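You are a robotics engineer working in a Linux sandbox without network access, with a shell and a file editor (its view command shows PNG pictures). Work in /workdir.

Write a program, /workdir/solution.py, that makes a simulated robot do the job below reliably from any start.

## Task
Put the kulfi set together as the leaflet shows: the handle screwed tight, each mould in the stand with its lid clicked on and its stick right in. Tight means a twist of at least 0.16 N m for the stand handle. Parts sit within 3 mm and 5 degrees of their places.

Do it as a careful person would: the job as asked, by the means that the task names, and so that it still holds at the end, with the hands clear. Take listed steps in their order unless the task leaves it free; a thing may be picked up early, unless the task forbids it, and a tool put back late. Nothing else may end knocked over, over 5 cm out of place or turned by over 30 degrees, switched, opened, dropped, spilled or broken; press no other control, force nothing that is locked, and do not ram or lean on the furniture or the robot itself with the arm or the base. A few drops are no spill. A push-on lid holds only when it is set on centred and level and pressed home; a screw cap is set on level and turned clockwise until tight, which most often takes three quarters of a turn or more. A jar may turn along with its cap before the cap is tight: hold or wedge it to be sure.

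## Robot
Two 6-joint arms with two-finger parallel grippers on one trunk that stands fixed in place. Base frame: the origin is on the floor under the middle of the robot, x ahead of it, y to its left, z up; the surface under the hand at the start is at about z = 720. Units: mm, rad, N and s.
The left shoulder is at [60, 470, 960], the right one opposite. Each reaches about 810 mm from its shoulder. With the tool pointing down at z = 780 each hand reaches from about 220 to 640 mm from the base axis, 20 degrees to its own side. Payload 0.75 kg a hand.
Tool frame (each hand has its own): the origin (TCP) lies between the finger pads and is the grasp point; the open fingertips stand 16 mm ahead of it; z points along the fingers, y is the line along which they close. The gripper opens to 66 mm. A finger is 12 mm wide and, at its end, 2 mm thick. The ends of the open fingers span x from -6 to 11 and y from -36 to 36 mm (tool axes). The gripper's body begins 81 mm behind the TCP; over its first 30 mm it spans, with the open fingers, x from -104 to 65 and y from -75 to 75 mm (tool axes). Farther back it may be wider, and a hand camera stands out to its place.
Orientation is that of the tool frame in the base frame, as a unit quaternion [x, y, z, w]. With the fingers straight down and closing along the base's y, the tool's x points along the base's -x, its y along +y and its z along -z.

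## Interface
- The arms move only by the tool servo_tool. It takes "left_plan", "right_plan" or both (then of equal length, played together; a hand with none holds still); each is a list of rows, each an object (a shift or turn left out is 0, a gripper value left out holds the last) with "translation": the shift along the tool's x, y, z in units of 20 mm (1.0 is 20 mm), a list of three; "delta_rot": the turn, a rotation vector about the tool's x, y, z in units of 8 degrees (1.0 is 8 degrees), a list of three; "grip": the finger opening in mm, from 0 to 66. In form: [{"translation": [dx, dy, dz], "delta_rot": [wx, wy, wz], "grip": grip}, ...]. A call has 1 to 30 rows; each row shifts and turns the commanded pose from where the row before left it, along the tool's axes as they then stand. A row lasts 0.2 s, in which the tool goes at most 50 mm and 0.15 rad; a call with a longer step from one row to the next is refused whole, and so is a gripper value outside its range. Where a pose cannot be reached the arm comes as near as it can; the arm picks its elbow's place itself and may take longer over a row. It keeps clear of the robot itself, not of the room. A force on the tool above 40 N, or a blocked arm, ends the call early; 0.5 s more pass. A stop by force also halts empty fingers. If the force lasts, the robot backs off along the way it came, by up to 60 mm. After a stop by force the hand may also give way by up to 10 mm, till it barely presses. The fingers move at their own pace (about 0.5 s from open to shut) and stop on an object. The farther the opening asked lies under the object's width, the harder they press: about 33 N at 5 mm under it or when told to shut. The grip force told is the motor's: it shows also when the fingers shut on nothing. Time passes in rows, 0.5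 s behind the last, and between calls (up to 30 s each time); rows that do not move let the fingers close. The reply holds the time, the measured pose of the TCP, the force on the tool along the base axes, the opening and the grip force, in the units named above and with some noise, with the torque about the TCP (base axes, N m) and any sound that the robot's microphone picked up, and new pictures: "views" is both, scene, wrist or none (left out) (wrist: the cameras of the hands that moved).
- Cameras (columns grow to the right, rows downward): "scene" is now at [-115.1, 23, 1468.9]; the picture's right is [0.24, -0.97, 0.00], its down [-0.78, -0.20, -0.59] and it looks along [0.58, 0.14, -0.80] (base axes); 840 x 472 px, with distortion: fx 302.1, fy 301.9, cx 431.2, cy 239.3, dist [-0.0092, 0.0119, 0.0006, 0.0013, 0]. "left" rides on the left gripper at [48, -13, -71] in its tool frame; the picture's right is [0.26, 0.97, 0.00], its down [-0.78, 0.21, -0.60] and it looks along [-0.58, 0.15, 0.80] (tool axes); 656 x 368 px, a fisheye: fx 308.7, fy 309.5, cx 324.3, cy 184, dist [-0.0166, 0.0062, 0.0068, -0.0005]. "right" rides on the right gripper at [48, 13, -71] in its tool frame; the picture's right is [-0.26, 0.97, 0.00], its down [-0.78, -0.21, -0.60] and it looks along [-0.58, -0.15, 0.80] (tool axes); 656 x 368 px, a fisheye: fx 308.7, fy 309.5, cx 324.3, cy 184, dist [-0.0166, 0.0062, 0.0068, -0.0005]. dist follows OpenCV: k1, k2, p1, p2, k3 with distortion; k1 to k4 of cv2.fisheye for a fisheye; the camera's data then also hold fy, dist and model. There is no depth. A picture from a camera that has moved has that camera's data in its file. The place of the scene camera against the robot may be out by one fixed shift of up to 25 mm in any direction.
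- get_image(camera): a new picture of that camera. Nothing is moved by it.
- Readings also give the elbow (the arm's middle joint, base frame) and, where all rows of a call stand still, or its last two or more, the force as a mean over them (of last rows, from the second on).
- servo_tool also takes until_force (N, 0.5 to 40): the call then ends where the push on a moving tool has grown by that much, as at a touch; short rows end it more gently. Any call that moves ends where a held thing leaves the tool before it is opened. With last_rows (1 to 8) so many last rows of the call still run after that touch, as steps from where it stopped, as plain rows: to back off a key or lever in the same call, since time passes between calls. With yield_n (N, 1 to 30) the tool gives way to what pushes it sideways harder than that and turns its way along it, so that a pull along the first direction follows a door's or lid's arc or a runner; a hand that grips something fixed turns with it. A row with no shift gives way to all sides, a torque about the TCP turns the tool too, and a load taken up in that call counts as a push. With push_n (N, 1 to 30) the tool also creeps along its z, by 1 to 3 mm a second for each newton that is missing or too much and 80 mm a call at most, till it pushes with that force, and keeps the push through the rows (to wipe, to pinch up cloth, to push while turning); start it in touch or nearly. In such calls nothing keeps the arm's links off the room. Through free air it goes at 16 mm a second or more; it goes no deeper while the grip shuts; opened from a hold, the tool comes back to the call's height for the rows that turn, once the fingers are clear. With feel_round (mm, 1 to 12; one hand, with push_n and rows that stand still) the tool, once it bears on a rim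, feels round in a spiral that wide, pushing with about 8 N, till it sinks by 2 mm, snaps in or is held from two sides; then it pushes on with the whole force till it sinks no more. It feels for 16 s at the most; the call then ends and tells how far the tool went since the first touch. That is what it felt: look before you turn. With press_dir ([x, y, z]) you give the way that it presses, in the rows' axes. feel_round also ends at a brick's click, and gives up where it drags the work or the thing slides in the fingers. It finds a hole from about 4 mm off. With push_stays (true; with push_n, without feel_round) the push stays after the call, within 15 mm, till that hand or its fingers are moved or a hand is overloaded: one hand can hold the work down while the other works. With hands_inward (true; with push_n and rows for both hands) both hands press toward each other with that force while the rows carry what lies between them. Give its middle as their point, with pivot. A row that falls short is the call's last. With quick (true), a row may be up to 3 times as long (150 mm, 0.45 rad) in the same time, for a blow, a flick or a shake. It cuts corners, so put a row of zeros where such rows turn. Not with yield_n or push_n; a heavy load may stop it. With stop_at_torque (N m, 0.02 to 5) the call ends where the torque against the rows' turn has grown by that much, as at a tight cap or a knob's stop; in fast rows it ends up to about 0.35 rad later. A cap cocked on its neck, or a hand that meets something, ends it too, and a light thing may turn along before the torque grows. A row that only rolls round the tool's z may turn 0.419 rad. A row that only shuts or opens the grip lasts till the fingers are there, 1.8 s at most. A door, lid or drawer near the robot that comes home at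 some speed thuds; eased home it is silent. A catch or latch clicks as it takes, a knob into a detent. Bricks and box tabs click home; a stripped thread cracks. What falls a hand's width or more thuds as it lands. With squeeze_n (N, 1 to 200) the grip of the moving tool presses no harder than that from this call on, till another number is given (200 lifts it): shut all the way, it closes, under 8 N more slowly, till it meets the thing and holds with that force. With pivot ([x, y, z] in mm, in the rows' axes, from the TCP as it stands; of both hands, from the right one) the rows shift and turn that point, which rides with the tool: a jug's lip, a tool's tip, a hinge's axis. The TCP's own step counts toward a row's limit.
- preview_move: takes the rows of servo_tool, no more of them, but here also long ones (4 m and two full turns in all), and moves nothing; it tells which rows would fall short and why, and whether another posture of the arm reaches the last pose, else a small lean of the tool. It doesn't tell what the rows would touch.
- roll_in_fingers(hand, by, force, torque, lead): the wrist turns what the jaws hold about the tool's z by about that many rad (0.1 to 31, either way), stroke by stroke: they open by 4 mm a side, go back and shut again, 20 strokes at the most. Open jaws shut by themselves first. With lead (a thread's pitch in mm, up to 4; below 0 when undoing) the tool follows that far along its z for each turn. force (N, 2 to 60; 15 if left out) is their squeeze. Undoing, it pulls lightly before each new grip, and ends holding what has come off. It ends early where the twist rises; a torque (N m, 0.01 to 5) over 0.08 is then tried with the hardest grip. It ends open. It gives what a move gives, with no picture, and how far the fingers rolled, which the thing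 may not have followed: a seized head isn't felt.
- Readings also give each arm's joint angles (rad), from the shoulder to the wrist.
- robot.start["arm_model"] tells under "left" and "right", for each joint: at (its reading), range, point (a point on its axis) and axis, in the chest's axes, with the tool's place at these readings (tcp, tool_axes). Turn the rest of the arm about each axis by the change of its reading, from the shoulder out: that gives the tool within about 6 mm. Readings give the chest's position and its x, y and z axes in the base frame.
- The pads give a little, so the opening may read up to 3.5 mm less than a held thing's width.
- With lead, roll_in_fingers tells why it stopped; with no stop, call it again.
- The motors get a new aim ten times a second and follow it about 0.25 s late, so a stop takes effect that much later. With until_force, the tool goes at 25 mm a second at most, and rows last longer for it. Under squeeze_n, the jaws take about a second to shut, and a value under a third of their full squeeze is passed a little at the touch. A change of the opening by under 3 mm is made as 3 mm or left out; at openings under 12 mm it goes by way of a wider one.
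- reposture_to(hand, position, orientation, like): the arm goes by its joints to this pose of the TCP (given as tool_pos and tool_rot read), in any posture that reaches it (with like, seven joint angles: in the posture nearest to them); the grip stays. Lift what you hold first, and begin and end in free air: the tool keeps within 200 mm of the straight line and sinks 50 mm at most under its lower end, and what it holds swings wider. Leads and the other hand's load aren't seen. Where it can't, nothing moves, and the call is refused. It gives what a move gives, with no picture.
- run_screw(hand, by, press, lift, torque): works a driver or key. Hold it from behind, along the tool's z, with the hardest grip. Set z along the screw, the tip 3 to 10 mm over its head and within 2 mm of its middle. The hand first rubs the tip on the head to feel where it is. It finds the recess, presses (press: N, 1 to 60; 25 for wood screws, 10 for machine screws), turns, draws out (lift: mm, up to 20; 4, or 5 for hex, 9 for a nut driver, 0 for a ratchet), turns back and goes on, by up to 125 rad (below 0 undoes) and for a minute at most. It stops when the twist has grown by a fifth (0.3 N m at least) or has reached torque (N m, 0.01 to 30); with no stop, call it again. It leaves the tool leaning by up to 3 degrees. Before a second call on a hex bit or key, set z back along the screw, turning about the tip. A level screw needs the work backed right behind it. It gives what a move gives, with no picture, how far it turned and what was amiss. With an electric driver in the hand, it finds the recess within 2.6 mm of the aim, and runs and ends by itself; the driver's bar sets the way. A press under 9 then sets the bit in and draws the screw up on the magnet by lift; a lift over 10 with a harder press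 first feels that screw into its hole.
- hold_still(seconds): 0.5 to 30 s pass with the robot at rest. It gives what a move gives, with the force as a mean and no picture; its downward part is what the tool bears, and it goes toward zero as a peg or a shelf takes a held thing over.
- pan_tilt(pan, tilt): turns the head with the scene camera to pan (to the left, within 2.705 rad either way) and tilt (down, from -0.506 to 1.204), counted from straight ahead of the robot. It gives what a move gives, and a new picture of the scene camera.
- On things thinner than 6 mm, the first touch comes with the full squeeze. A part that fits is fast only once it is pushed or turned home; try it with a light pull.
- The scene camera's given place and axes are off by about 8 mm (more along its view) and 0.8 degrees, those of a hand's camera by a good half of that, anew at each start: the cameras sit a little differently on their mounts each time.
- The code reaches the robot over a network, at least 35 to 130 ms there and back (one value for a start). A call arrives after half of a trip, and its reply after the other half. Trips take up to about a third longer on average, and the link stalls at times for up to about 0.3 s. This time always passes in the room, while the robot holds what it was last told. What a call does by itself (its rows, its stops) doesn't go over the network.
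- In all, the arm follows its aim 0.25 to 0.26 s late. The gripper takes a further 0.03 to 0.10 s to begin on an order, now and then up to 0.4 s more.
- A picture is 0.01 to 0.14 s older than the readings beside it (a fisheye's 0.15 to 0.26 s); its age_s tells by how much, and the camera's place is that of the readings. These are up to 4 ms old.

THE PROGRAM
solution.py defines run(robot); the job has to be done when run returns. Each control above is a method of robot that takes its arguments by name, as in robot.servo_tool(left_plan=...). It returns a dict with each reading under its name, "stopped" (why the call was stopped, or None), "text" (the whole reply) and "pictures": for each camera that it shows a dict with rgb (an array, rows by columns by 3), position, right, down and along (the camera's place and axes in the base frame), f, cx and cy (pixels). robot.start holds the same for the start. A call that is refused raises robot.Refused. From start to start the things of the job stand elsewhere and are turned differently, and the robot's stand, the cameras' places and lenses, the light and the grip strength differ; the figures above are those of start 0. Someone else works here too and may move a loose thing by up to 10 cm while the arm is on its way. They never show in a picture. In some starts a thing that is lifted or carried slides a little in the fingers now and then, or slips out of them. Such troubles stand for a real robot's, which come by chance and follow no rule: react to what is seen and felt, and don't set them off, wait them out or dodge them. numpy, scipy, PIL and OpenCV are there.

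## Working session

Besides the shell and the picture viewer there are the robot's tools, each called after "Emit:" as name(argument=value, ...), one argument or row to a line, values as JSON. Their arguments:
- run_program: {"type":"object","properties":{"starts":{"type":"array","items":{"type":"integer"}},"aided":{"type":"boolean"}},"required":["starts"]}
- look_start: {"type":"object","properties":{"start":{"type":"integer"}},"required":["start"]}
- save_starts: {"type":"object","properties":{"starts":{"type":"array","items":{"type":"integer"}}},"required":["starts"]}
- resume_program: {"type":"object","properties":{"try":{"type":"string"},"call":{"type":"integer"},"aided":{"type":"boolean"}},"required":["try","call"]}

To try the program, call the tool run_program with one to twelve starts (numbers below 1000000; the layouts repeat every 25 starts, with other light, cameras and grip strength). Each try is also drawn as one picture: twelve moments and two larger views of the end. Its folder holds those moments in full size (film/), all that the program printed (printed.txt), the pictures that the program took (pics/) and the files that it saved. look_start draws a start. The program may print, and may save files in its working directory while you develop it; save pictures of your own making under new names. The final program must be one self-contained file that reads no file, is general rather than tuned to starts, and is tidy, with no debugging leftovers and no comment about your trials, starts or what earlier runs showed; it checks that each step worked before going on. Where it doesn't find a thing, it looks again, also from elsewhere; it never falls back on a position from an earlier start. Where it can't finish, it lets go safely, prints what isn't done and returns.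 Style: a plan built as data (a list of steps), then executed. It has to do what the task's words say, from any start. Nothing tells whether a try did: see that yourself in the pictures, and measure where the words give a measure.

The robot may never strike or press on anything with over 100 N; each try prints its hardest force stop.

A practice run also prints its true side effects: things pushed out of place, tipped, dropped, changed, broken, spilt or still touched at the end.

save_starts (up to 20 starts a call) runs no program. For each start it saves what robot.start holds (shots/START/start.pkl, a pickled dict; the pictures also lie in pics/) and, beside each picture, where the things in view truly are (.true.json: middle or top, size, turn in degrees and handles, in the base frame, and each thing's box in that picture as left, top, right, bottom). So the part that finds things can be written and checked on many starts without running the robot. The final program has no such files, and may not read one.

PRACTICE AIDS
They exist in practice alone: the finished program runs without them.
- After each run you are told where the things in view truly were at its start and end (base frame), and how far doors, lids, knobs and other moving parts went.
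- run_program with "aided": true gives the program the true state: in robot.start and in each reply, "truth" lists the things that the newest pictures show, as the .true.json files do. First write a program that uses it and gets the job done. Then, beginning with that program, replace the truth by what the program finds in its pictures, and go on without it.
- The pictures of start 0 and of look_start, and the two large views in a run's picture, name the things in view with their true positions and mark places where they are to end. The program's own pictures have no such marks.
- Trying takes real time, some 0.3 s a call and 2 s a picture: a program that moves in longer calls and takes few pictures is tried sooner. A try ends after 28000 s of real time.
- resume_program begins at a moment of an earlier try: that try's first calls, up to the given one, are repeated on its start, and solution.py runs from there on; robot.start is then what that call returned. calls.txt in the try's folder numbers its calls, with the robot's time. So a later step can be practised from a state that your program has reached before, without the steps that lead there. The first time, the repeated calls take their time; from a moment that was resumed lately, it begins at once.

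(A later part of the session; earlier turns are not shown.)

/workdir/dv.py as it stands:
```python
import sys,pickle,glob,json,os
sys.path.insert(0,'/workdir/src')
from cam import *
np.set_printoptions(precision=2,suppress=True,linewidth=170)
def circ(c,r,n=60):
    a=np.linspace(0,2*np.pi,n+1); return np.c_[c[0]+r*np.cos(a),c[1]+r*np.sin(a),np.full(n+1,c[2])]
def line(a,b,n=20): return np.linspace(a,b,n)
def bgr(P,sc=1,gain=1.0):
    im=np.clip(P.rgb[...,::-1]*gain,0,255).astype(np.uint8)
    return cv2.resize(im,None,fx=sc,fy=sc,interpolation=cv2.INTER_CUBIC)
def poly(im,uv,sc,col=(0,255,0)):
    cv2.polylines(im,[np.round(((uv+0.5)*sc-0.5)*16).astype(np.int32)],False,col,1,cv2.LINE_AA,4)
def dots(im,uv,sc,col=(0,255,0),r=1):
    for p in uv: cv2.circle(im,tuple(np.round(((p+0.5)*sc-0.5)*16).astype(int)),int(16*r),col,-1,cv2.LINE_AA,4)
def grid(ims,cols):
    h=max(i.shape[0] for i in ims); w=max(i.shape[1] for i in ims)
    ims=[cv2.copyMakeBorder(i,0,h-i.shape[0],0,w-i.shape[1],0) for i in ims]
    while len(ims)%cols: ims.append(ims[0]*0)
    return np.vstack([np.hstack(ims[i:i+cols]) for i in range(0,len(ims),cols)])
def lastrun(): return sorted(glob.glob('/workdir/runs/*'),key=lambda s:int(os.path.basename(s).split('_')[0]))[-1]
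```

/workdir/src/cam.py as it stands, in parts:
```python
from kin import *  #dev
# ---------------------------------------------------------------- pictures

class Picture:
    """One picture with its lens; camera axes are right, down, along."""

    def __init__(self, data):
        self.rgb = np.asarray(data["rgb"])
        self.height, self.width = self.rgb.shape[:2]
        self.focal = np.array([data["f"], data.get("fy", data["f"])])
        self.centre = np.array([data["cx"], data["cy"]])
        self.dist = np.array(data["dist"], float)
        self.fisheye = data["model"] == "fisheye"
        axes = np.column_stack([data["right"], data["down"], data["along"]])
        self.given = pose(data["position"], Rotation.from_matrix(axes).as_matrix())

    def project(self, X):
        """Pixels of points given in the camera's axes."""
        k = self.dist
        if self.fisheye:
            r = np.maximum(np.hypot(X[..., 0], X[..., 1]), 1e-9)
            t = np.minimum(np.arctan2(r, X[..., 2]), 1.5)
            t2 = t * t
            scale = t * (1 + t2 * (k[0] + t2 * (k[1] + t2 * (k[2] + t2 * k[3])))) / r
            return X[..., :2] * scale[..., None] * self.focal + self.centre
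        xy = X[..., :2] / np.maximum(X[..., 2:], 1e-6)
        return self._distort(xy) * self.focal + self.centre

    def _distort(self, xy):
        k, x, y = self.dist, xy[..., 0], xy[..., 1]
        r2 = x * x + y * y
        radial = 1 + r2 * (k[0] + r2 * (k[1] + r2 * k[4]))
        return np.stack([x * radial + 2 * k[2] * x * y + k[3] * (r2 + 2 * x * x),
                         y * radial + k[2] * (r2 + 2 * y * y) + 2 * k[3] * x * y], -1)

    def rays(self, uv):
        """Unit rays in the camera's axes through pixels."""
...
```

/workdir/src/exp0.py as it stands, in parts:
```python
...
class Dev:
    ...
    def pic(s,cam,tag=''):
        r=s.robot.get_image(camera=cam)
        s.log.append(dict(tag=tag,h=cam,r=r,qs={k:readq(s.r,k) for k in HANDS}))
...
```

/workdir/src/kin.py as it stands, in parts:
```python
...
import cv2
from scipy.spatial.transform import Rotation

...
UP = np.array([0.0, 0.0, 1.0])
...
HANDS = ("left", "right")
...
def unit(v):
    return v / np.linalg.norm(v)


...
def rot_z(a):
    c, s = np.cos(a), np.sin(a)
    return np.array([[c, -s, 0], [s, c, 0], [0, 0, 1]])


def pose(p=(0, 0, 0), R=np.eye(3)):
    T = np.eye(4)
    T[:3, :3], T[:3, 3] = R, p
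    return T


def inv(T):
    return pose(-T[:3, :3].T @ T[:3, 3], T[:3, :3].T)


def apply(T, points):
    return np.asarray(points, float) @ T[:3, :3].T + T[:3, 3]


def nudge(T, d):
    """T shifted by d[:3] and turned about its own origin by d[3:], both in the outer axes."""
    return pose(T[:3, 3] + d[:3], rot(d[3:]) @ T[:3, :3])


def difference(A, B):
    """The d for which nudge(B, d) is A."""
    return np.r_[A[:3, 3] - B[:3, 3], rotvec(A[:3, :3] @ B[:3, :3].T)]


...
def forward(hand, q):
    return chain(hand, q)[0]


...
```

View /workdir/v/a.png

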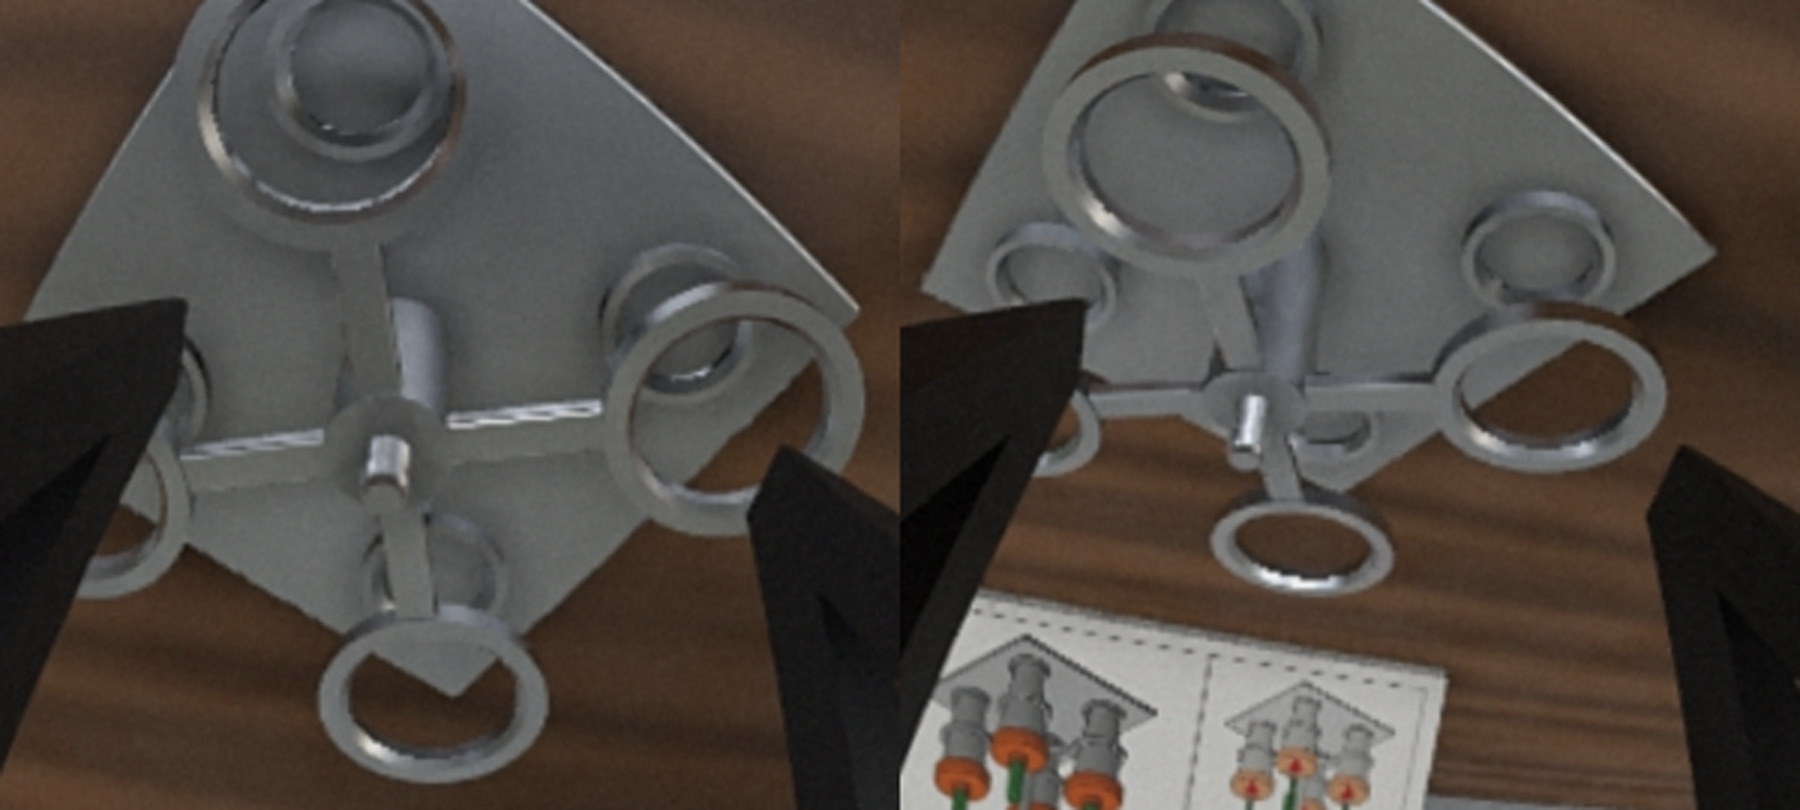

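View /workdir/v/b.png

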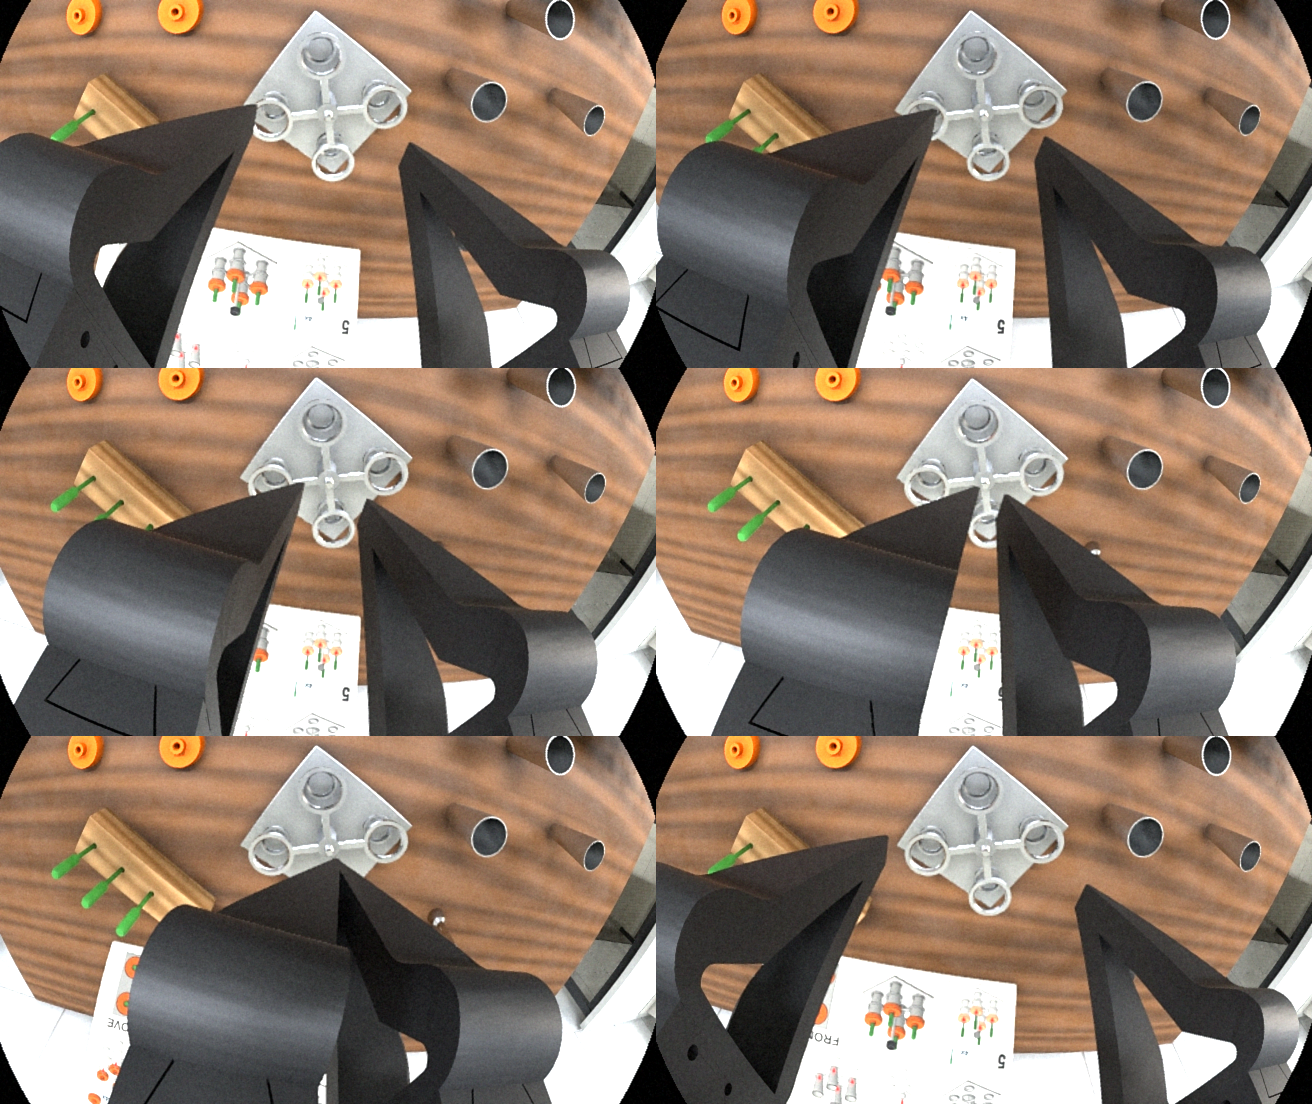

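```bash
cd /workdir; python3 - <<'E'
s=open('src/cam.py').read()
s=s.replace('''as_matrix())

    def project''','''as_matrix())
        colour = self.rgb.astype(np.float32)
        lit = colour.mean(2) > 12
        colour *= 80.0 / max(np.median(colour[lit].mean(1)), 25.0) if lit.any() else 1.0
        self.channels = cv2.GaussianBlur(colour @ CHANNELS.T, (0, 0), 0.6)

    def sample(self, uv, image=None):
        image = self.channels if image is None else image
        uv = np.asarray(uv, np.float32)
        flat = uv.reshape(len(uv), -1, 2)
        got = cv2.remap(image, flat[..., 0], flat[..., 1], cv2.INTER_LINEAR, borderMode=cv2.BORDER_REPLICATE)
        return got.reshape(uv.shape[:-1] + image.shape[2:])

    def shows(self, uv, margin=3):
        inside = np.all((uv > margin) & (uv < np.array([self.width, self.height]) - 1 - margin), axis=-1)
        if self.fisheye:
            inside &= np.linalg.norm((uv - self.centre) / self.focal, axis=-1) < 1.04
        return inside

    def project''')
s=s.replace('''class Picture:''','''CHANNELS = np.array([[1 / 3, 1 / 3, 1 / 3], [0.7, 0.0, -0.7], [-0.5, 1.0, -0.5]], np.float32)


class Picture:''')
open('src/cam.py','w').write(s)
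E
cat > src/fit.py <<'E'
from cam import *  #dev
# ---------------------------------------------------------------- finding edges of known shapes

# What an edge looks like from inside to outside, as weights on brightness, warmth and greenness.
ANY = (0.0, 0.0, 0.0)
LIGHTER, DARKER = (1.0, 0.0, 0.0), (-1.0, 0.0, 0.0)
LESS_ORANGE, MORE_ORANGE = (0.0, -0.7, 0.0), (0.3, 0.6, 0.0)
LESS_GREEN = (0.0, 0.0, -1.0)


class Shape:
    """Edges and solids of a thing in its own axes: z up its middle, the origin at its foot."""

    def __init__(self):
        self.edges = np.zeros((0, 12))
        self.cones = []
        self.outlines = []
        self.hulls = []

    def _add(self, points, tangents, outward, cue):
        self.edges = np.vstack([self.edges, edge_rows(points, tangents, outward, cue)])

    def circle(self, r, z, cue=ANY, at=(0, 0), count=48):
        a = np.arange(count) * 2 * np.pi / count
        radial = np.column_stack([np.cos(a), np.sin(a), 0 * a])
        self._add(np.array([at[0], at[1], z]) + r * radial, np.cross(UP, radial), radial, cue)

    def line(self, a, b, cue=ANY, outward=UP, count=20):
        a, b = np.array(a, float), np.array(b, float)
        self._add(np.linspace(a, b, count + 2)[1:-1], unit(b - a), outward, cue)

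    def cone(self, r0, z0, r1, z1, cue=None, at=(0, 0), bore=0.0, count=12):
        self.cones.append((at[0], at[1], r0, z0, r1, z1, bore))
        if cue is not None:
            self.outlines.append((np.array([at[0], at[1], 0.0]), r0, z0, r1, z1, cue, count))

    def hull(self, corners):
        self.hulls.append(np.unique(ConvexHull(corners).equations.round(5), axis=0))

    def edges_from(self, eye):
        """All edges, with the outlines that the round parts have when seen from eye."""
        rows = [self.edges]
        for at, r0, z0, r1, z1, cue, count in self.outlines:
            slope, d = (r1 - r0) / (z1 - z0), eye - at
            c = (r0 + slope * (d[2] - z0)) / max(np.hypot(d[0], d[1]), 1e-6)
            if abs(c) < 1:
                for a in np.arctan2(d[1], d[0]) + np.arccos(c) * np.array([1, -1]):
                    radial = np.array([np.cos(a), np.sin(a), 0])
                    points = np.linspace(at + r0 * radial + z0 * UP, at + r1 * radial + z1 * UP, count + 2)[1:-1]
                    rows.append(edge_rows(points, unit(UP + slope * radial), radial, cue))
        return np.vstack(rows)

    def hides(self, eye, points, margin):
        """Whether the solids, grown by margin, lie between eye and each point."""
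        ray = points - eye
        hidden = np.zeros(len(points), bool)
        dz = np.where(np.abs(ray[:, 2]) < 1e-6, 1e-6, ray[:, 2])
        for x, y, r0, z0, r1, z1, bore in self.cones:
            ta, tb = (z0 - margin - eye[2]) / dz, (z1 + margin - eye[2]) / dz
            t0, t1 = np.maximum(np.minimum(ta, tb), 0), np.minimum(np.maximum(ta, tb), 1)
            slope, o = (r1 - r0) / (z1 - z0), eye[:2] - (x, y)
            ra, rb = r0 + margin + slope * (eye[2] - z0), slope * dz
            dd, od = (ray[:, :2] ** 2).sum(1), ray[:, :2] @ o
            a, b, c = dd - rb * rb, od - ra * rb, o @ o - ra * ra
            nearest = np.clip(-b / np.where(np.abs(a) < 1e-9, 1e-9, a), t0, t1)
            hit = (t0 < t1) & np.any([a * t * t + 2 * b * t + c < 0 for t in (t0, t1, nearest)], axis=0)
            if bore:
                hit &= np.any([dd * t * t + 2 * od * t + o @ o > (bore - margin) ** 2 for t in (t0, t1)], axis=0)
            hidden |= hit
        for planes in self.hulls:
            rate = ray @ planes[:, :3].T
            t = (margin - planes[:, 3] - planes[:, :3] @ eye) / np.where(np.abs(rate) < 1e-9, 1e-9, rate)
            enter, leave = np.where(rate <= -1e-9, t, 0).max(1), np.where(rate > -1e-9, t, 1).min(1)
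            hidden |= np.maximum(enter, 0) < np.minimum(leave, 1)
        return hidden


def edge_rows(points, tangents, outward, cue):
    return np.hstack([np.broadcast_to(np.array(v, float), points.shape) for v in (points, tangents, outward, cue)])


def hidden_by(blockers, X):
    """Whether points in the camera's axes are behind any of the (shape, pose, margin) blockers."""
    hidden = np.zeros(len(X), bool)
    for shape, T, margin in blockers:
        back = inv(T)
        hidden |= shape.hides(back[:3, 3], apply(back, X), margin)
    return hidden


class Outline:
    """The visible edges of a shape at pose T in the camera's axes, and how they move with T."""

    def __init__(self, picture, shape, T, blockers):
        eye = inv(T)[:3, 3]
        rows = shape.edges_from(eye)
        rows = rows[~shape.hides(eye, rows[:, :3], -0.12)]
        X = apply(T, rows[:, :3])
        uv = picture.project(X)
        self.possible = len(rows)
        keep = picture.shows(uv) & (X[:, 2] > 5)
        keep[keep] = ~hidden_by(blockers, X[keep])
        rows, X, uv = rows[keep], X[keep], uv[keep]
        slope = np.stack([(picture.project(X + 0.01 * e) - uv) / 0.01 for e in np.eye(3)], -1)
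        along = np.einsum("nij,nj->ni", slope, rows[:, 3:6] @ T[:3, :3].T)
        normal = along[:, ::-1] * (1, -1) / np.maximum(np.linalg.norm(along, axis=1, keepdims=True), 1e-9)
        pull = np.einsum("ni,nij->nj", normal, slope)
        side = np.where((pull * (rows[:, 6:9] @ T[:3, :3].T)).sum(1) < 0, -1.0, 1.0)[:, None]
        self.points, self.uv, self.normal, self.cue = rows[:, :3], uv, normal * side, rows[:, 9:]
        self.arm = X - T[:3, 3]
        self.slope = slope
        self.J = np.hstack([pull * side, np.cross(self.arm, pull * side)])

    def response(self, gradient):
        """Edge strength from 0 to 1 for channel gradients of shape (edges, samples, 3)."""
        signed = np.maximum(np.einsum("nkc,nc->nk", gradient, self.cue), 0)
        return np.where(self.cue.any(1)[:, None], signed, np.linalg.norm(gradient, axis=2))

    def candidates(self, picture, reach, count=5):
        """Offsets along the normals, and strengths from 0 to 1, of the best edges within reach."""
        steps = np.arange(-reach - 1, reach + 1.01, 0.5)
        across = self.uv[:, None] + steps[None, :, None] * self.normal[:, None]
        tangent = self.normal[:, None, ::-1] * (1, -1)
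        profile = sum(picture.sample(across + k * tangent) for k in (-1, 0, 1)) / 3
        strength = self.response(profile[:, 2:] - profile[:, :-2])
        before, here, after = strength[:, :-2], strength[:, 1:-1], strength[:, 2:]
        peak = np.where((here > before) & (here >= after), here, 0)
        offset = steps[2:-2] + 0.25 * (before - after) / np.minimum(before - 2 * here + after, -1e-6)
        best = np.argsort(-peak, axis=1)[:, :count]
        return np.take_along_axis(offset, best, 1), saturate(np.take_along_axis(peak, best, 1))


def saturate(strength):
    return strength ** 2 / (strength ** 2 + 12.0)


def likely_poses(picture, line, cov, count):
    """The best changes of pose on a grid over all that the covariance allows."""
    pick = np.linspace(0, len(line.uv) - 1, min(len(line.uv), 140)).astype(int)
    root = np.linalg.cholesky(cov + 1e-12 * np.eye(6))
    slope = line.slope[pick]
    flow = np.concatenate([slope, np.cross(line.arm[pick, None], slope)], axis=2) @ root
    _, spread, axes = np.linalg.svd(line.J[pick] @ root / np.sqrt(len(pick)), full_matrices=False)
    step = 1.5
    while np.prod(2 * np.floor(3 * spread / step + 0.4) + 1) > 30000:
        step *= 1.15
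    ticks = [np.arange(-n, n + 1) * step / max(s, 1e-9) for s in spread for n in [np.floor(3 * s / step + 0.4)]]
    grid = np.stack(np.meshgrid(*ticks, indexing="ij"), -1).reshape(-1, len(ticks))
    grid = grid[(grid ** 2).sum(1) < 14]
    if len(grid) == 1:
        return [np.zeros(6)], step
    moved = line.uv[pick, None] + (flow @ (grid @ axes).T).transpose(0, 2, 1)
    smooth = cv2.GaussianBlur(picture.channels, (0, 0), 0.5 * step)
    half = line.normal[pick, None] * 0.7 * step
    gradient = picture.sample(moved + half, smooth) - picture.sample(moved - half, smooth)
    cue = line.cue[pick]
    signed = np.maximum(np.einsum("nkc,nc->nk", gradient, cue), 0)
    strength = np.where(cue.any(1)[:, None], signed, np.linalg.norm(gradient, axis=2))
    score = (strength / (strength + 15)).mean(0) - 0.004 * (grid ** 2).sum(1)
    found = []
    for _ in range(count):
        best = grid[np.argmax(score)]
        found.append(root @ (best @ axes))
        score[np.linalg.norm((grid - best) * spread, axis=1) < 1.6 * step] = -9
        if score.max() < -8:
            break
    return found, step


class Fit:
    """A shape's pose drawn onto the picture's edges from a first guess, held near a prior."""

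    def __init__(self, picture, shape, T, prior, cov, blockers, blur):
        self.T, self.support, self.count, self.score = T, 0.0, 0, -np.inf
        stiffness = np.linalg.inv(cov + 1e-12 * np.eye(6))
        for widths in ((blur, 0.8 * blur, 0.6 * blur, 1.0, 0.8), (0.9, 0.7, 0.6, 0.6, 0.6)):
            line = Outline(picture, shape, self.T, blockers)
            if len(line.uv) < 8:
                return
            offset, strength = line.candidates(picture, np.ceil(2.5 * widths[0]))
            known, change = difference(self.T, prior), np.zeros(6)
            trust = min(1.0, 60 / len(offset)) / 0.4 ** 2
            for width in widths:
                miss = offset - (line.J @ change)[:, None]
                near = strength * np.exp(-0.5 * (miss / width) ** 2)
                share = near / (near.sum(1, keepdims=True) + 0.2)
                self.information = trust * (line.J.T * share.sum(1)) @ line.J
                pull = trust * line.J.T @ (share * miss).sum(1)
                change += np.linalg.solve(self.information + stiffness, pull - stiffness @ (known + change))
            self.T = nudge(self.T, change)
        off = difference(self.T, prior)
        self.line, self.share, self.miss = line, share, miss
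        self.count, self.support = len(offset), near.max(1).mean()
        self.surprise = off @ stiffness @ off
        self.pull = stiffness @ off
        self.score = self.support - 0.004 * self.surprise


def locate(picture, shape, prior, cov, blockers, tries=4):
    """The best Fit of a shape that is expected at prior with covariance cov, or None if out of view."""
    line = Outline(picture, shape, prior, blockers)
    if len(line.uv) < 12:
        return None
    starts, step = likely_poses(picture, line, cov, tries)
    fits = [Fit(picture, shape, nudge(prior, d), prior, cov, blockers, step) for d in starts]
    best = max(fits, key=lambda f: f.score)
    return best if best.count else None
E
sed -i 's/^from scipy.spatial.transform import Rotation/from scipy.spatial import ConvexHull\nfrom scipy.spatial.transform import Rotation/' src/kin.py
sed -i 's/^from cam import \*/from fit import */' dv.py
python3 - <<'E'
from dv import *
L=pickle.load(open('runs/005_start0/log.pkl','rb'))
G=[l for l in L if l['tag']=='grip']
ims=[]
for k in (0,3):
    P=Picture(G[k]['r']['pictures']['left']); im=bgr(P,2,2.4)
    for x in range(0,656,50): cv2.line(im,(2*x,0),(2*x,736),(255,255,0),1); cv2.putText(im,str(x),(2*x,12),0,0.4,(0,0,255))
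    for y in range(0,368,50): cv2.line(im,(0,2*y),(1312,2*y),(255,255,0),1); cv2.putText(im,str(y),(0,2*y),0,0.4,(0,0,255))
    ims.append(im)
cv2.imwrite('v/a.png',grid(ims,1))
r=G[0]['r']; q=G[0]['q']; print(inv(forward('left',q))@Picture(r['pictures']['left']).given)
Ms=[inv(forward('left',l['q']))@Picture(l['r']['pictures']['left']).given for l in L if l['tag']=='cal']
np.set_printoptions(precision=4)
print(np.mean(Ms,0),np.std(Ms,0).max(0))
E
```

```text
[[  0.26  -0.78  -0.58  47.06]
 [  0.97   0.21   0.15 -12.72]
 [  0.    -0.6    0.8  -70.67]
 [  0.     0.     0.     1.  ]]
[[  0.2567  -0.7754  -0.5769  46.9793]
 [  0.9665   0.206    0.1531 -12.7763]
 [  0.0001  -0.5969   0.8023 -70.6759]
 [  0.       0.       0.       1.    ]] [0.0007 0.0007 0.0005 0.1619]
```

View /workdir/v/a.png

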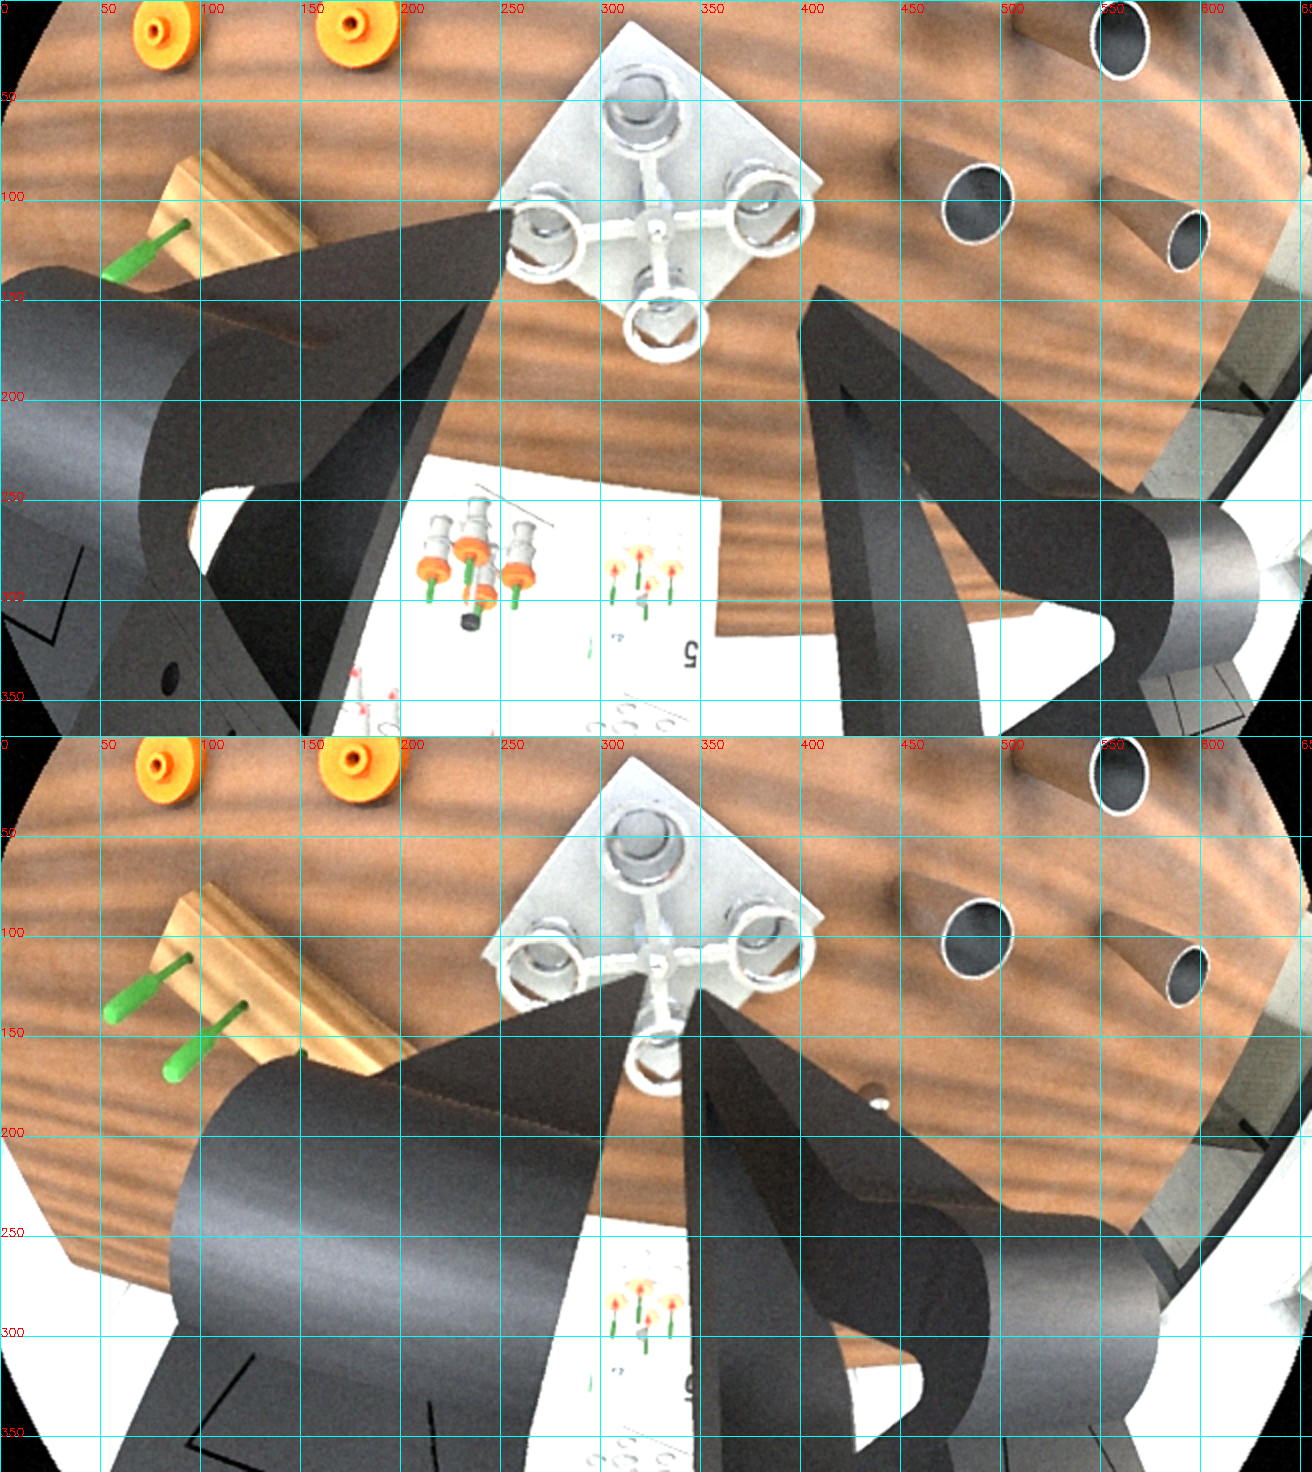

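```bash
cd /workdir; python3 - <<'E'
from dv import *
from scipy.optimize import least_squares
L=pickle.load(open('runs/005_start0/log.pkl','rb'))
G=[l for l in L if l['tag']=='grip']
P=Picture(G[0]['r']['pictures']['left']); M=inv(forward('left',G[0]['q']))@P.given
def ray(uv): return M[:3,:3]@P.rays(np.array(uv,float))
def tri(obs):
    A=np.zeros((3,3));b=np.zeros(3)
    for uv,w,s in obs:
        d=ray(uv)*[1,s,1];o=M[:3,3]*[1,s,1]-[0,w/2,0];Q=np.eye(3)-np.outer(d,d);A+=Q;b+=Q@o
    return np.linalg.solve(A,b)
print('near tip L',tri([((256,104),50,-1),((322,118),8,-1)]),'R',tri([((409,142),50,1),((348,127),8,1)]))
print('far tip R',tri([((398,168),50,1),((340,152),8,1)]))
print('inner corner hole R',tri([((501,294),50,1),((409,290),8,1)]))
print('bump start outer R',tri([((562,247),50,1),((501,234),8,1)]))
print('bump start inner R',tri([((515,243),50,1),((428,229),8,1)]))
print('bump base outer R',tri([((608,333),50,1),((563,339),8,1)]))
print('bump base inner R',tri([((569,340),50,1),((474,350),8,1)]))
print('bump apex outer R',tri([((629,295),50,1),((579,290),8,1)]))
print('bump apex inner R',tri([((586,295),50,1),((494,292),8,1)]))
for uv,w,s in(((422,368),50,1),((346,368),8,1),((410,270),50,1),((160,368),50,-1)):
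    d=ray(uv);t=(s*w/2-M[1,3])/d[1];print('far ridge',M[:3,3]+t*d)
ims=[]
for i in range(12):
    im=cv2.imread(f'shots/{i}/pics/000_left.png')[70:200,190:470]; ims.append(np.clip(im*1.6,0,255).astype(np.uint8))
    d=pickle.load(open(f'shots/{i}/start.pkl','rb'))
    if i<5: print((inv(pose(d['left_tool_pos'],Rotation.from_quat(d['left_tool_rot']).as_matrix()))@Picture(d['pictures']['left']).given)[:3].ravel())
cv2.imwrite('v/a.png',grid(ims,4))
E
```

```text
near tip L [ 8.18 -0.82 17.31] R [ 8.25  1.24 15.94]
far tip R [-1.66  1.42 15.87]
inner corner hole R [ 10.63   7.13 -43.45]
bump start outer R [ 19.56  24.08 -36.53]
bump start inner R [ 18.04   8.55 -36.38]
bump base outer R [ 12.55  39.03 -56.03]
bump base inner R [ 19.51   8.72 -58.83]
bump apex outer R [ 26.46  25.83 -55.12]
bump apex inner R [ 26.16   7.92 -54.91]
far ridge [-11.4   25.   -49.16]
far ridge [ -1.76   4.   -52.86]
far ridge [ -8.24  25.   -23.1 ]
far ridge [  0.35 -25.   -58.87]
[  0.26  -0.78  -0.58  46.95   0.97   0.21   0.15 -12.82  -0.    -0.6    0.8  -70.77]
[  0.26  -0.77  -0.58  46.78   0.97   0.21   0.15 -12.75  -0.    -0.6    0.8  -70.77]
[  0.26  -0.78  -0.57  46.82   0.97   0.21   0.15 -12.56   0.    -0.6    0.8  -70.81]
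[  0.26  -0.78  -0.58  46.84   0.97   0.21   0.15 -12.77   0.    -0.6    0.8  -70.82]
[  0.26  -0.78  -0.58  46.92   0.97   0.21   0.15 -12.56  -0.    -0.6    0.8  -70.81]
```

View /workdir/v/a.png

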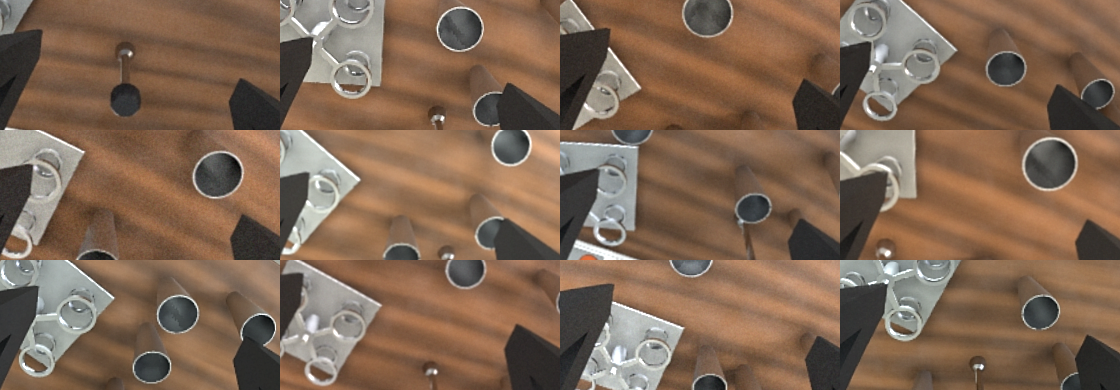

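```bash
cd /workdir
cat > geo.py <<'E'
from dv import *
def refine(build,par,obs,sig,iters=6,verbose=True):
    """obs: dicts pic, prior, cov, blockers, arg ; par: dict; sig: dict prior sigma of free params"""
    keys=list(sig); p0=np.array([par[k] for k in keys],float); p=p0.copy()
    for it in range(iters):
        H=np.diag([1/sig[k]**2 for k in keys]); g=-H@(p-p0); sup=[]
        cur=dict(par,**dict(zip(keys,p)))
        for o in obs:
            sh=build(cur,o.get('arg'))
            f=locate(o['pic'],sh,o['prior'],o['cov'],o['blockers'],tries=6) if it in(0,2) else Fit(o['pic'],sh,o['fit'].T,o['prior'],o['cov'],o['blockers'],1.2)
            o['fit']=f
            if f is None or not f.count: continue
            sup.append(f.support); eye=inv(f.T)[:3,3]
            line=Outline(o['pic'],sh,f.T,o['blockers']); off,st=line.candidates(o['pic'],3)
            near=st*np.exp(-0.5*(off/(1.0 if it<iters-2 else 0.7))**2); share=near/(near.sum(1,keepdims=True)+0.2)
            allr=sh.edges_from(eye)[:,:3]
            from scipy.spatial import cKDTree
            idx=cKDTree(allr).query(line.points)[1]
            Jp=[]
            for k in keys:
                r2=build(dict(cur,**{k:cur[k]+1e-3}),o.get('arg')).edges_from(eye)[:,:3]
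                Jp.append(((((r2-allr)[idx]/1e-3)@f.T[:3,:3].T)*line.J[:,:3]).sum(1))
            J=np.c_[np.array(Jp).T,line.J]; w=share.sum(1)/0.5**2
            A=(J.T*w)@J; b=J.T@(share*off).sum(1)/0.5**2
            S=np.linalg.inv(o['cov']+1e-12*np.eye(6)); n=len(keys)
            A[n:,n:]+=S; b[n:]-=S@difference(f.T,o['prior'])
            K=A[:n,n:]@np.linalg.inv(A[n:,n:]); H+=A[:n,:n]-K@A[n:,:n]; g+=b[:n]-K@b[n:]
        p=p+np.linalg.solve(H,g)
        if verbose and (it==iters-1 or it==0): print(it,np.round(np.mean(sup),3),{k:round(float(v),2) for k,v in zip(keys,p)})
    print('sd',dict(zip(keys,np.sqrt(np.diag(np.linalg.inv(H))).round(2).tolist())))
    return dict(par,**dict(zip(keys,p)))
def show(pic,f,sc=2,gain=1.2,crop=20):
    im=bgr(pic,sc,gain)
    if f is None or not f.count: return im
    uv=pic.project(apply(f.T,f.line.points)); ok=f.share.sum(1)>0.4
    dots(im,uv[ok],sc,(0,255,0),1); dots(im,uv[~ok],sc,(0,0,255),1)
    if crop:
        a=np.maximum((uv.min(0)-crop)*sc,0).astype(int); b=((uv.max(0)+crop)*sc).astype(int); im=im[a[1]:b[1],a[0]:b[0]].copy()
    cv2.putText(im,'%.2f'%f.support,(3,14),0,0.5,(0,255,255))
    return im
def mount0(h):
    s=1 if h=='left' else -1
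    R=np.array([[0.2567*s,-0.7754,-0.5769],[0.9665,0.206*s,0.1531*s],[0,-0.5969,0.8023]])
    return pose([46.9,-12.7*s,-70.75],Rotation.from_matrix(R).as_matrix())
def about(T,pivot,st,sr):
    """cov of nudge(T) when the camera is off by st, sr about pivot (camera axes)"""
    r=T[:3,3]-pivot; A=np.eye(6); A[:3,3:]=-np.array([[0,-r[2],r[1]],[r[2],0,-r[0]],[-r[1],r[0],0]])
    return A@np.diag([st**2]*3+[np.radians(sr)**2]*3)@A.T
E
cat > t_fing.py <<'E'
from geo import *
def fing(p,w):
    s=Shape()
    for k in (1,-1):
        y=lambda t:k*(w/2+t)
        a0,a1=[p['xa0'],y(p['ya0']),p['z']],[p['xa1'],y(p['ya1']),-45]
        b0,b1=[p['xb0'],y(p['t0']),p['z']],[p['xb1'],y(p['t1']),-33]
        c0,c1=[p['xb0'],y(p['ya0']),p['z']],[p['xc1'],y(p['ya1']),-33]
        s.line(a0,a1,LIGHTER,[-1,-k,0],24); s.line(b0,b1,LIGHTER,[1,k,1],24)
        if w<20: s.line(c0,c1,LIGHTER,[0,-k,0],16)
        s.line(a0,c0,LIGHTER,[0,-k,1],8); s.line(c0,b0,LIGHTER,[0,0,1],2)
        s.hull(np.array([a0,a1,b0,b1,c0,c1,[p['xa1'],y(25),-45]]))
    return s
if __name__=='__main__':
    obs=[]
    for i in range(20):
        d=pickle.load(open(f'shots/{i}/start.pkl','rb'))
        for h in HANDS:
            T=inv(mount0(h)); obs.append(dict(pic=Picture(d['pictures'][h]),prior=T,cov=about(T,np.zeros(3),2.5,0.3),blockers=[],arg=d[h+'_gripper_width'],h=h))
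    L=pickle.load(open('runs/005_start0/log.pkl','rb'))
    for l in L:
        if l['tag']=='grip' and l['r']['left_gripper_width']>5:
            T=inv(mount0('left')); obs.append(dict(pic=Picture(l['r']['pictures']['left']),prior=T,cov=about(T,np.zeros(3),2.5,0.3),blockers=[],arg=l['r']['left_gripper_width'],h='left'))
    par=dict(xa0=-2,xa1=-8,ya0=0,ya1=0,xb0=8,t0=2,xb1=18.5,t1=22,xc1=17.5,z=16)
    par=refine(fing,par,obs,dict(xa0=3,xa1=5,ya0=1,ya1=1,xb0=3,t0=1,xb1=4,t1=4,xc1=4,z=1),iters=10)
    D=np.array([difference(inv(o['fit'].T),mount0(o['h'])) for o in obs]); D[:,3:]*=57.3
    print(D[:40].mean(0),D[:40].std(0)); print(D[:4]); print(D[40:]); print(np.round([o['fit'].support for o in obs],2))
    cv2.imwrite('v/a.png',grid([show(o['pic'],o['fit'],1,2,0) for o in obs[4:8]+obs[-5:-1]],2))
E
time python3 t_fing.py
```

```text
0 0.707 {'xa0': -3.69, 'xa1': -10.2, 'ya0': 0.23, 'ya1': 0.51, 'xb0': 6.81, 't0': 1.84, 'xb1': 18.06, 't1': 19.97, 'xc1': 15.52, 'z': 17.04}
9 0.79 {'xa0': -2.99, 'xa1': -23.22, 'ya0': 0.11, 'ya1': 5.33, 'xb0': 7.06, 't0': 1.8, 'xb1': 17.53, 't1': 21.89, 'xc1': 11.43, 'z': 16.75}
sd {'xa0': 0.39, 'xa1': 0.41, 'ya0': 0.07, 'ya1': 0.08, 'xb0': 0.38, 't0': 0.09, 'xb1': 0.38, 't1': 0.23, 'xc1': 0.45, 'z': 0.41}
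[ 0.69 -0.46 -0.37 -0.09 -0.21 -0.01] [3.43 2.33 3.68 0.54 0.29 0.36]
[[-0.61  0.2  -0.42  0.79 -0.16  0.43]
 [-1.95 -1.01  3.14 -0.55 -0.12 -0.16]
 [ 3.14  2.04 -1.45  0.1  -0.24  0.36]
 [ 4.12  3.45 -9.79 -1.01 -0.36 -0.22]]
[[-0.82  0.58 -0.66  0.99  0.06  0.57]
 [-1.38  0.12 -0.19  0.77  0.28  0.38]
 [-0.99 -2.2  -2.91  0.07  0.57 -0.59]
 [-1.37 -1.22  0.64 -0.18  0.11  0.28]
 [-0.57  0.19 -0.38  0.8  -0.2   0.42]]
[0.78 0.77 0.83 0.88 0.79 0.8  0.82 0.82 0.8  0.77 0.79 0.81 0.77 0.81 0.78 0.79 0.77 0.88 0.73 0.86 0.8  0.81 0.79 0.79 0.8  0.75 0.73 0.86 0.79 0.84 0.78 0.63 0.78
 0.84 0.84 0.76 0.77 0.8  0.82 0.78 0.92 0.79 0.73 0.54 0.8 ]
real	0m9.997s
user	0m9.578s
sys	0m0.828s
```

```bash
cd /workdir; sed -i "s/\[p\['xc1'\],y(p\['ya1'\]),-33\]/[p['xc1'],y(p['yc1']),-33]/; s/par=dict(xa0=-2,xa1=-8,ya0=0,ya1=0,xb0=8,t0=2,xb1=18.5,t1=22,xc1=17.5,z=16)/par=dict(xa0=-3,xa1=-22,ya0=0,ya1=5,xb0=7,t0=2,xb1=17.5,t1=22,xc1=16,yc1=4,z=16.3)/; s/xc1=4,z=1/xc1=0.5,yc1=3,z=1/; s/ya1=1,/ya1=4,/" t_fing.py; python3 t_fing.py | head -4
cat > t_stand.py <<'E'
from geo import *
def fingers_block(w):
    s=Shape()
    for k in (1,-1):
        f=lambda P:np.array(P,float)*[1,k,1]+[0,k*w/2,0]
        s.hull(f([[-3,0,16.5],[7,0,16.5],[-3,2,16.5],[7,2,16.5],[-25,5.5,-50],[-25,28,-50],[19,24,-38],[17,4,-38]]))
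        s.hull(f([[19,24,-37],[18,4,-37],[25,26,-44],[25,5,-44],[27,27,-55],[27,5,-55],[20,40,-75],[20,5,-75],[-28,7,-75],[-28,40,-75],[-20,24,-37],[-20,5,-37]]))
    return s
def stand(p,arg=None):
    s=Shape(); a=73; t=p['t']
    C=[np.array(c) for c in((a,a,0),(-a,a,0),(-a,-a,0),(a,-a,0))]
    for i in range(4):
        u,v=C[i],C[(i+1)%4]
        s.line(u+t*UP,v+t*UP,count=36); s.line(u,v,count=18)
        d=unit(u); n=np.cross(UP,d); at=d[:2]*p['d']
        s.circle(p['ro'],p['zt'],at=at); s.circle(p['ro'],p['zb'],at=at); s.circle(p['rc'],p['zt'],at=at); s.circle(p['ri'],p['zb'],at=at)
        s.cone(p['ro'],p['zb'],p['ro'],p['zt'],at=at,bore=p['rc'])
        s.circle(p['lo'],p['lz'],at=at,count=24); s.circle(p['li'],p['lz'],at=at,count=24); s.circle(p['lo'],t,at=at,count=24)
        s.cone(p['lo'],t,p['lo'],p['lz'],at=at,bore=p['li'])
        for k in(1,-1):
            for z in(p['az'],p['ab']): s.line(d*12+k*n*p['aw']+z*UP,d*40+k*n*p['aw']+z*UP,count=6)
        s.hull(np.array([d*r+k*n*p['aw']+z*UP for r in(0,p['d']-p['ro']+1) for k in(1,-1) for z in(p['az'],p['ab'])]))
    s.hull(np.array(C+[c+t*UP for c in C]))
    s.cone(p['pr'],t,p['pr'],p['pz'],ANY,count=8); s.circle(p['pr'],p['pz'],count=20)
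    s.cone(p['sr'],p['pz'],p['sr'],p['sz'],ANY,count=4); s.circle(p['sr'],p['sz'],count=12);s.circle(p['sr'],p['pz'],count=12)
    return s
if __name__=='__main__':
    L=pickle.load(open('runs/005_start0/log.pkl','rb')); obs=[]
    S=pose([466,189,720],rot_z(np.radians(-113)))
    for l in L:
        if l['tag']=='cal':
            P=Picture(l['r']['pictures']['left']); T=inv(P.given)@S
            obs.append(dict(pic=P,prior=T,cov=about(T,np.array([0,0,-60.]),4,2.0),blockers=[(fingers_block(66),inv(mount0('left')),2)]))
    par=dict(t=3,d=64,ro=23,rc=19,ri=18,zt=56,zb=52,lo=17,li=14,lz=7,az=56,ab=52,aw=4,pr=10,pz=56,sr=3,sz=68)
    par=refine(stand,par,obs,{k:3 for k in par},iters=10)
    print(np.round([o['fit'].support for o in obs],2))
    cv2.imwrite('v/b.png',grid([show(o['pic'],o['fit'],2.2,1.2,8) for o in obs[:6]],3))
E
time python3 t_stand.py
```

```text
0 0.851 {'xa0': -3.32, 'xa1': -24.97, 'ya0': 0.17, 'ya1': 6.09, 'xb0': 6.75, 't0': 1.87, 'xb1': 16.95, 't1': 22.99, 'xc1': 16.18, 'yc1': 3.68, 'z': 16.87}
9 0.902 {'xa0': -3.47, 'xa1': -25.32, 'ya0': 0.23, 'ya1': 6.24, 'xb0': 6.63, 't0': 1.92, 'xb1': 16.82, 't1': 23.16, 'xc1': 16.3, 'yc1': 3.28, 'z': 16.99}
sd {'xa0': 0.34, 'xa1': 0.38, 'ya0': 0.07, 'ya1': 0.09, 'xb0': 0.33, 't0': 0.08, 'xb1': 0.33, 't1': 0.24, 'xc1': 0.37, 'yc1': 0.17, 'z': 0.4}
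[-0.03 -0.54 -0.02 -0.1  -0.03 -0.04] [3.56 2.75 3.67 0.28 0.25 0.23]
0 0.362 {'t': 1.76, 'd': 63.88, 'ro': 22.98, 'rc': 18.97, 'ri': 18.04, 'zt': 54.61, 'zb': 50.72, 'lo': 16.92, 'li': 14.05, 'lz': 5.76, 'az': 54.32, 'ab': 50.75, 'aw': 3.99, 'pr': 10.15, 'pz': 54.5, 'sr': 3.0, 'sz': 66.69}
9 0.41 {'t': 0.04, 'd': 62.88, 'ro': 22.67, 'rc': 18.62, 'ri': 18.4, 'zt': 51.9, 'zb': 48.31, 'lo': 16.34, 'li': 14.55, 'lz': 3.84, 'az': 50.93, 'ab': 48.92, 'aw': 3.71, 'pr': 10.86, 'pz': 52.1, 'sr': 2.94, 'sz': 64.35}
sd {'t': 0.04, 'd': 0.01, 'ro': 0.01, 'rc': 0.01, 'ri': 0.01, 'zt': 0.04, 'zb': 0.04, 'lo': 0.01, 'li': 0.01, 'lz': 0.04, 'az': 0.05, 'ab': 0.05, 'aw': 0.01, 'pr': 0.02, 'pz': 0.05, 'sr': 0.01, 'sz': 0.06}
[0.43 0.41 0.38 0.4  0.37 0.48 0.37 0.46 0.43 0.44 0.42 0.38 0.44 0.44 0.38 0.4  0.38 0.36 0.46 0.37 0.41 0.37 0.39 0.39 0.36 0.43 0.43 0.4  0.39 0.44 0.41 0.43 0.45
 0.42 0.44 0.39]
real	0m44.903s
user	0m44.041s
sys	0m1.016s
```

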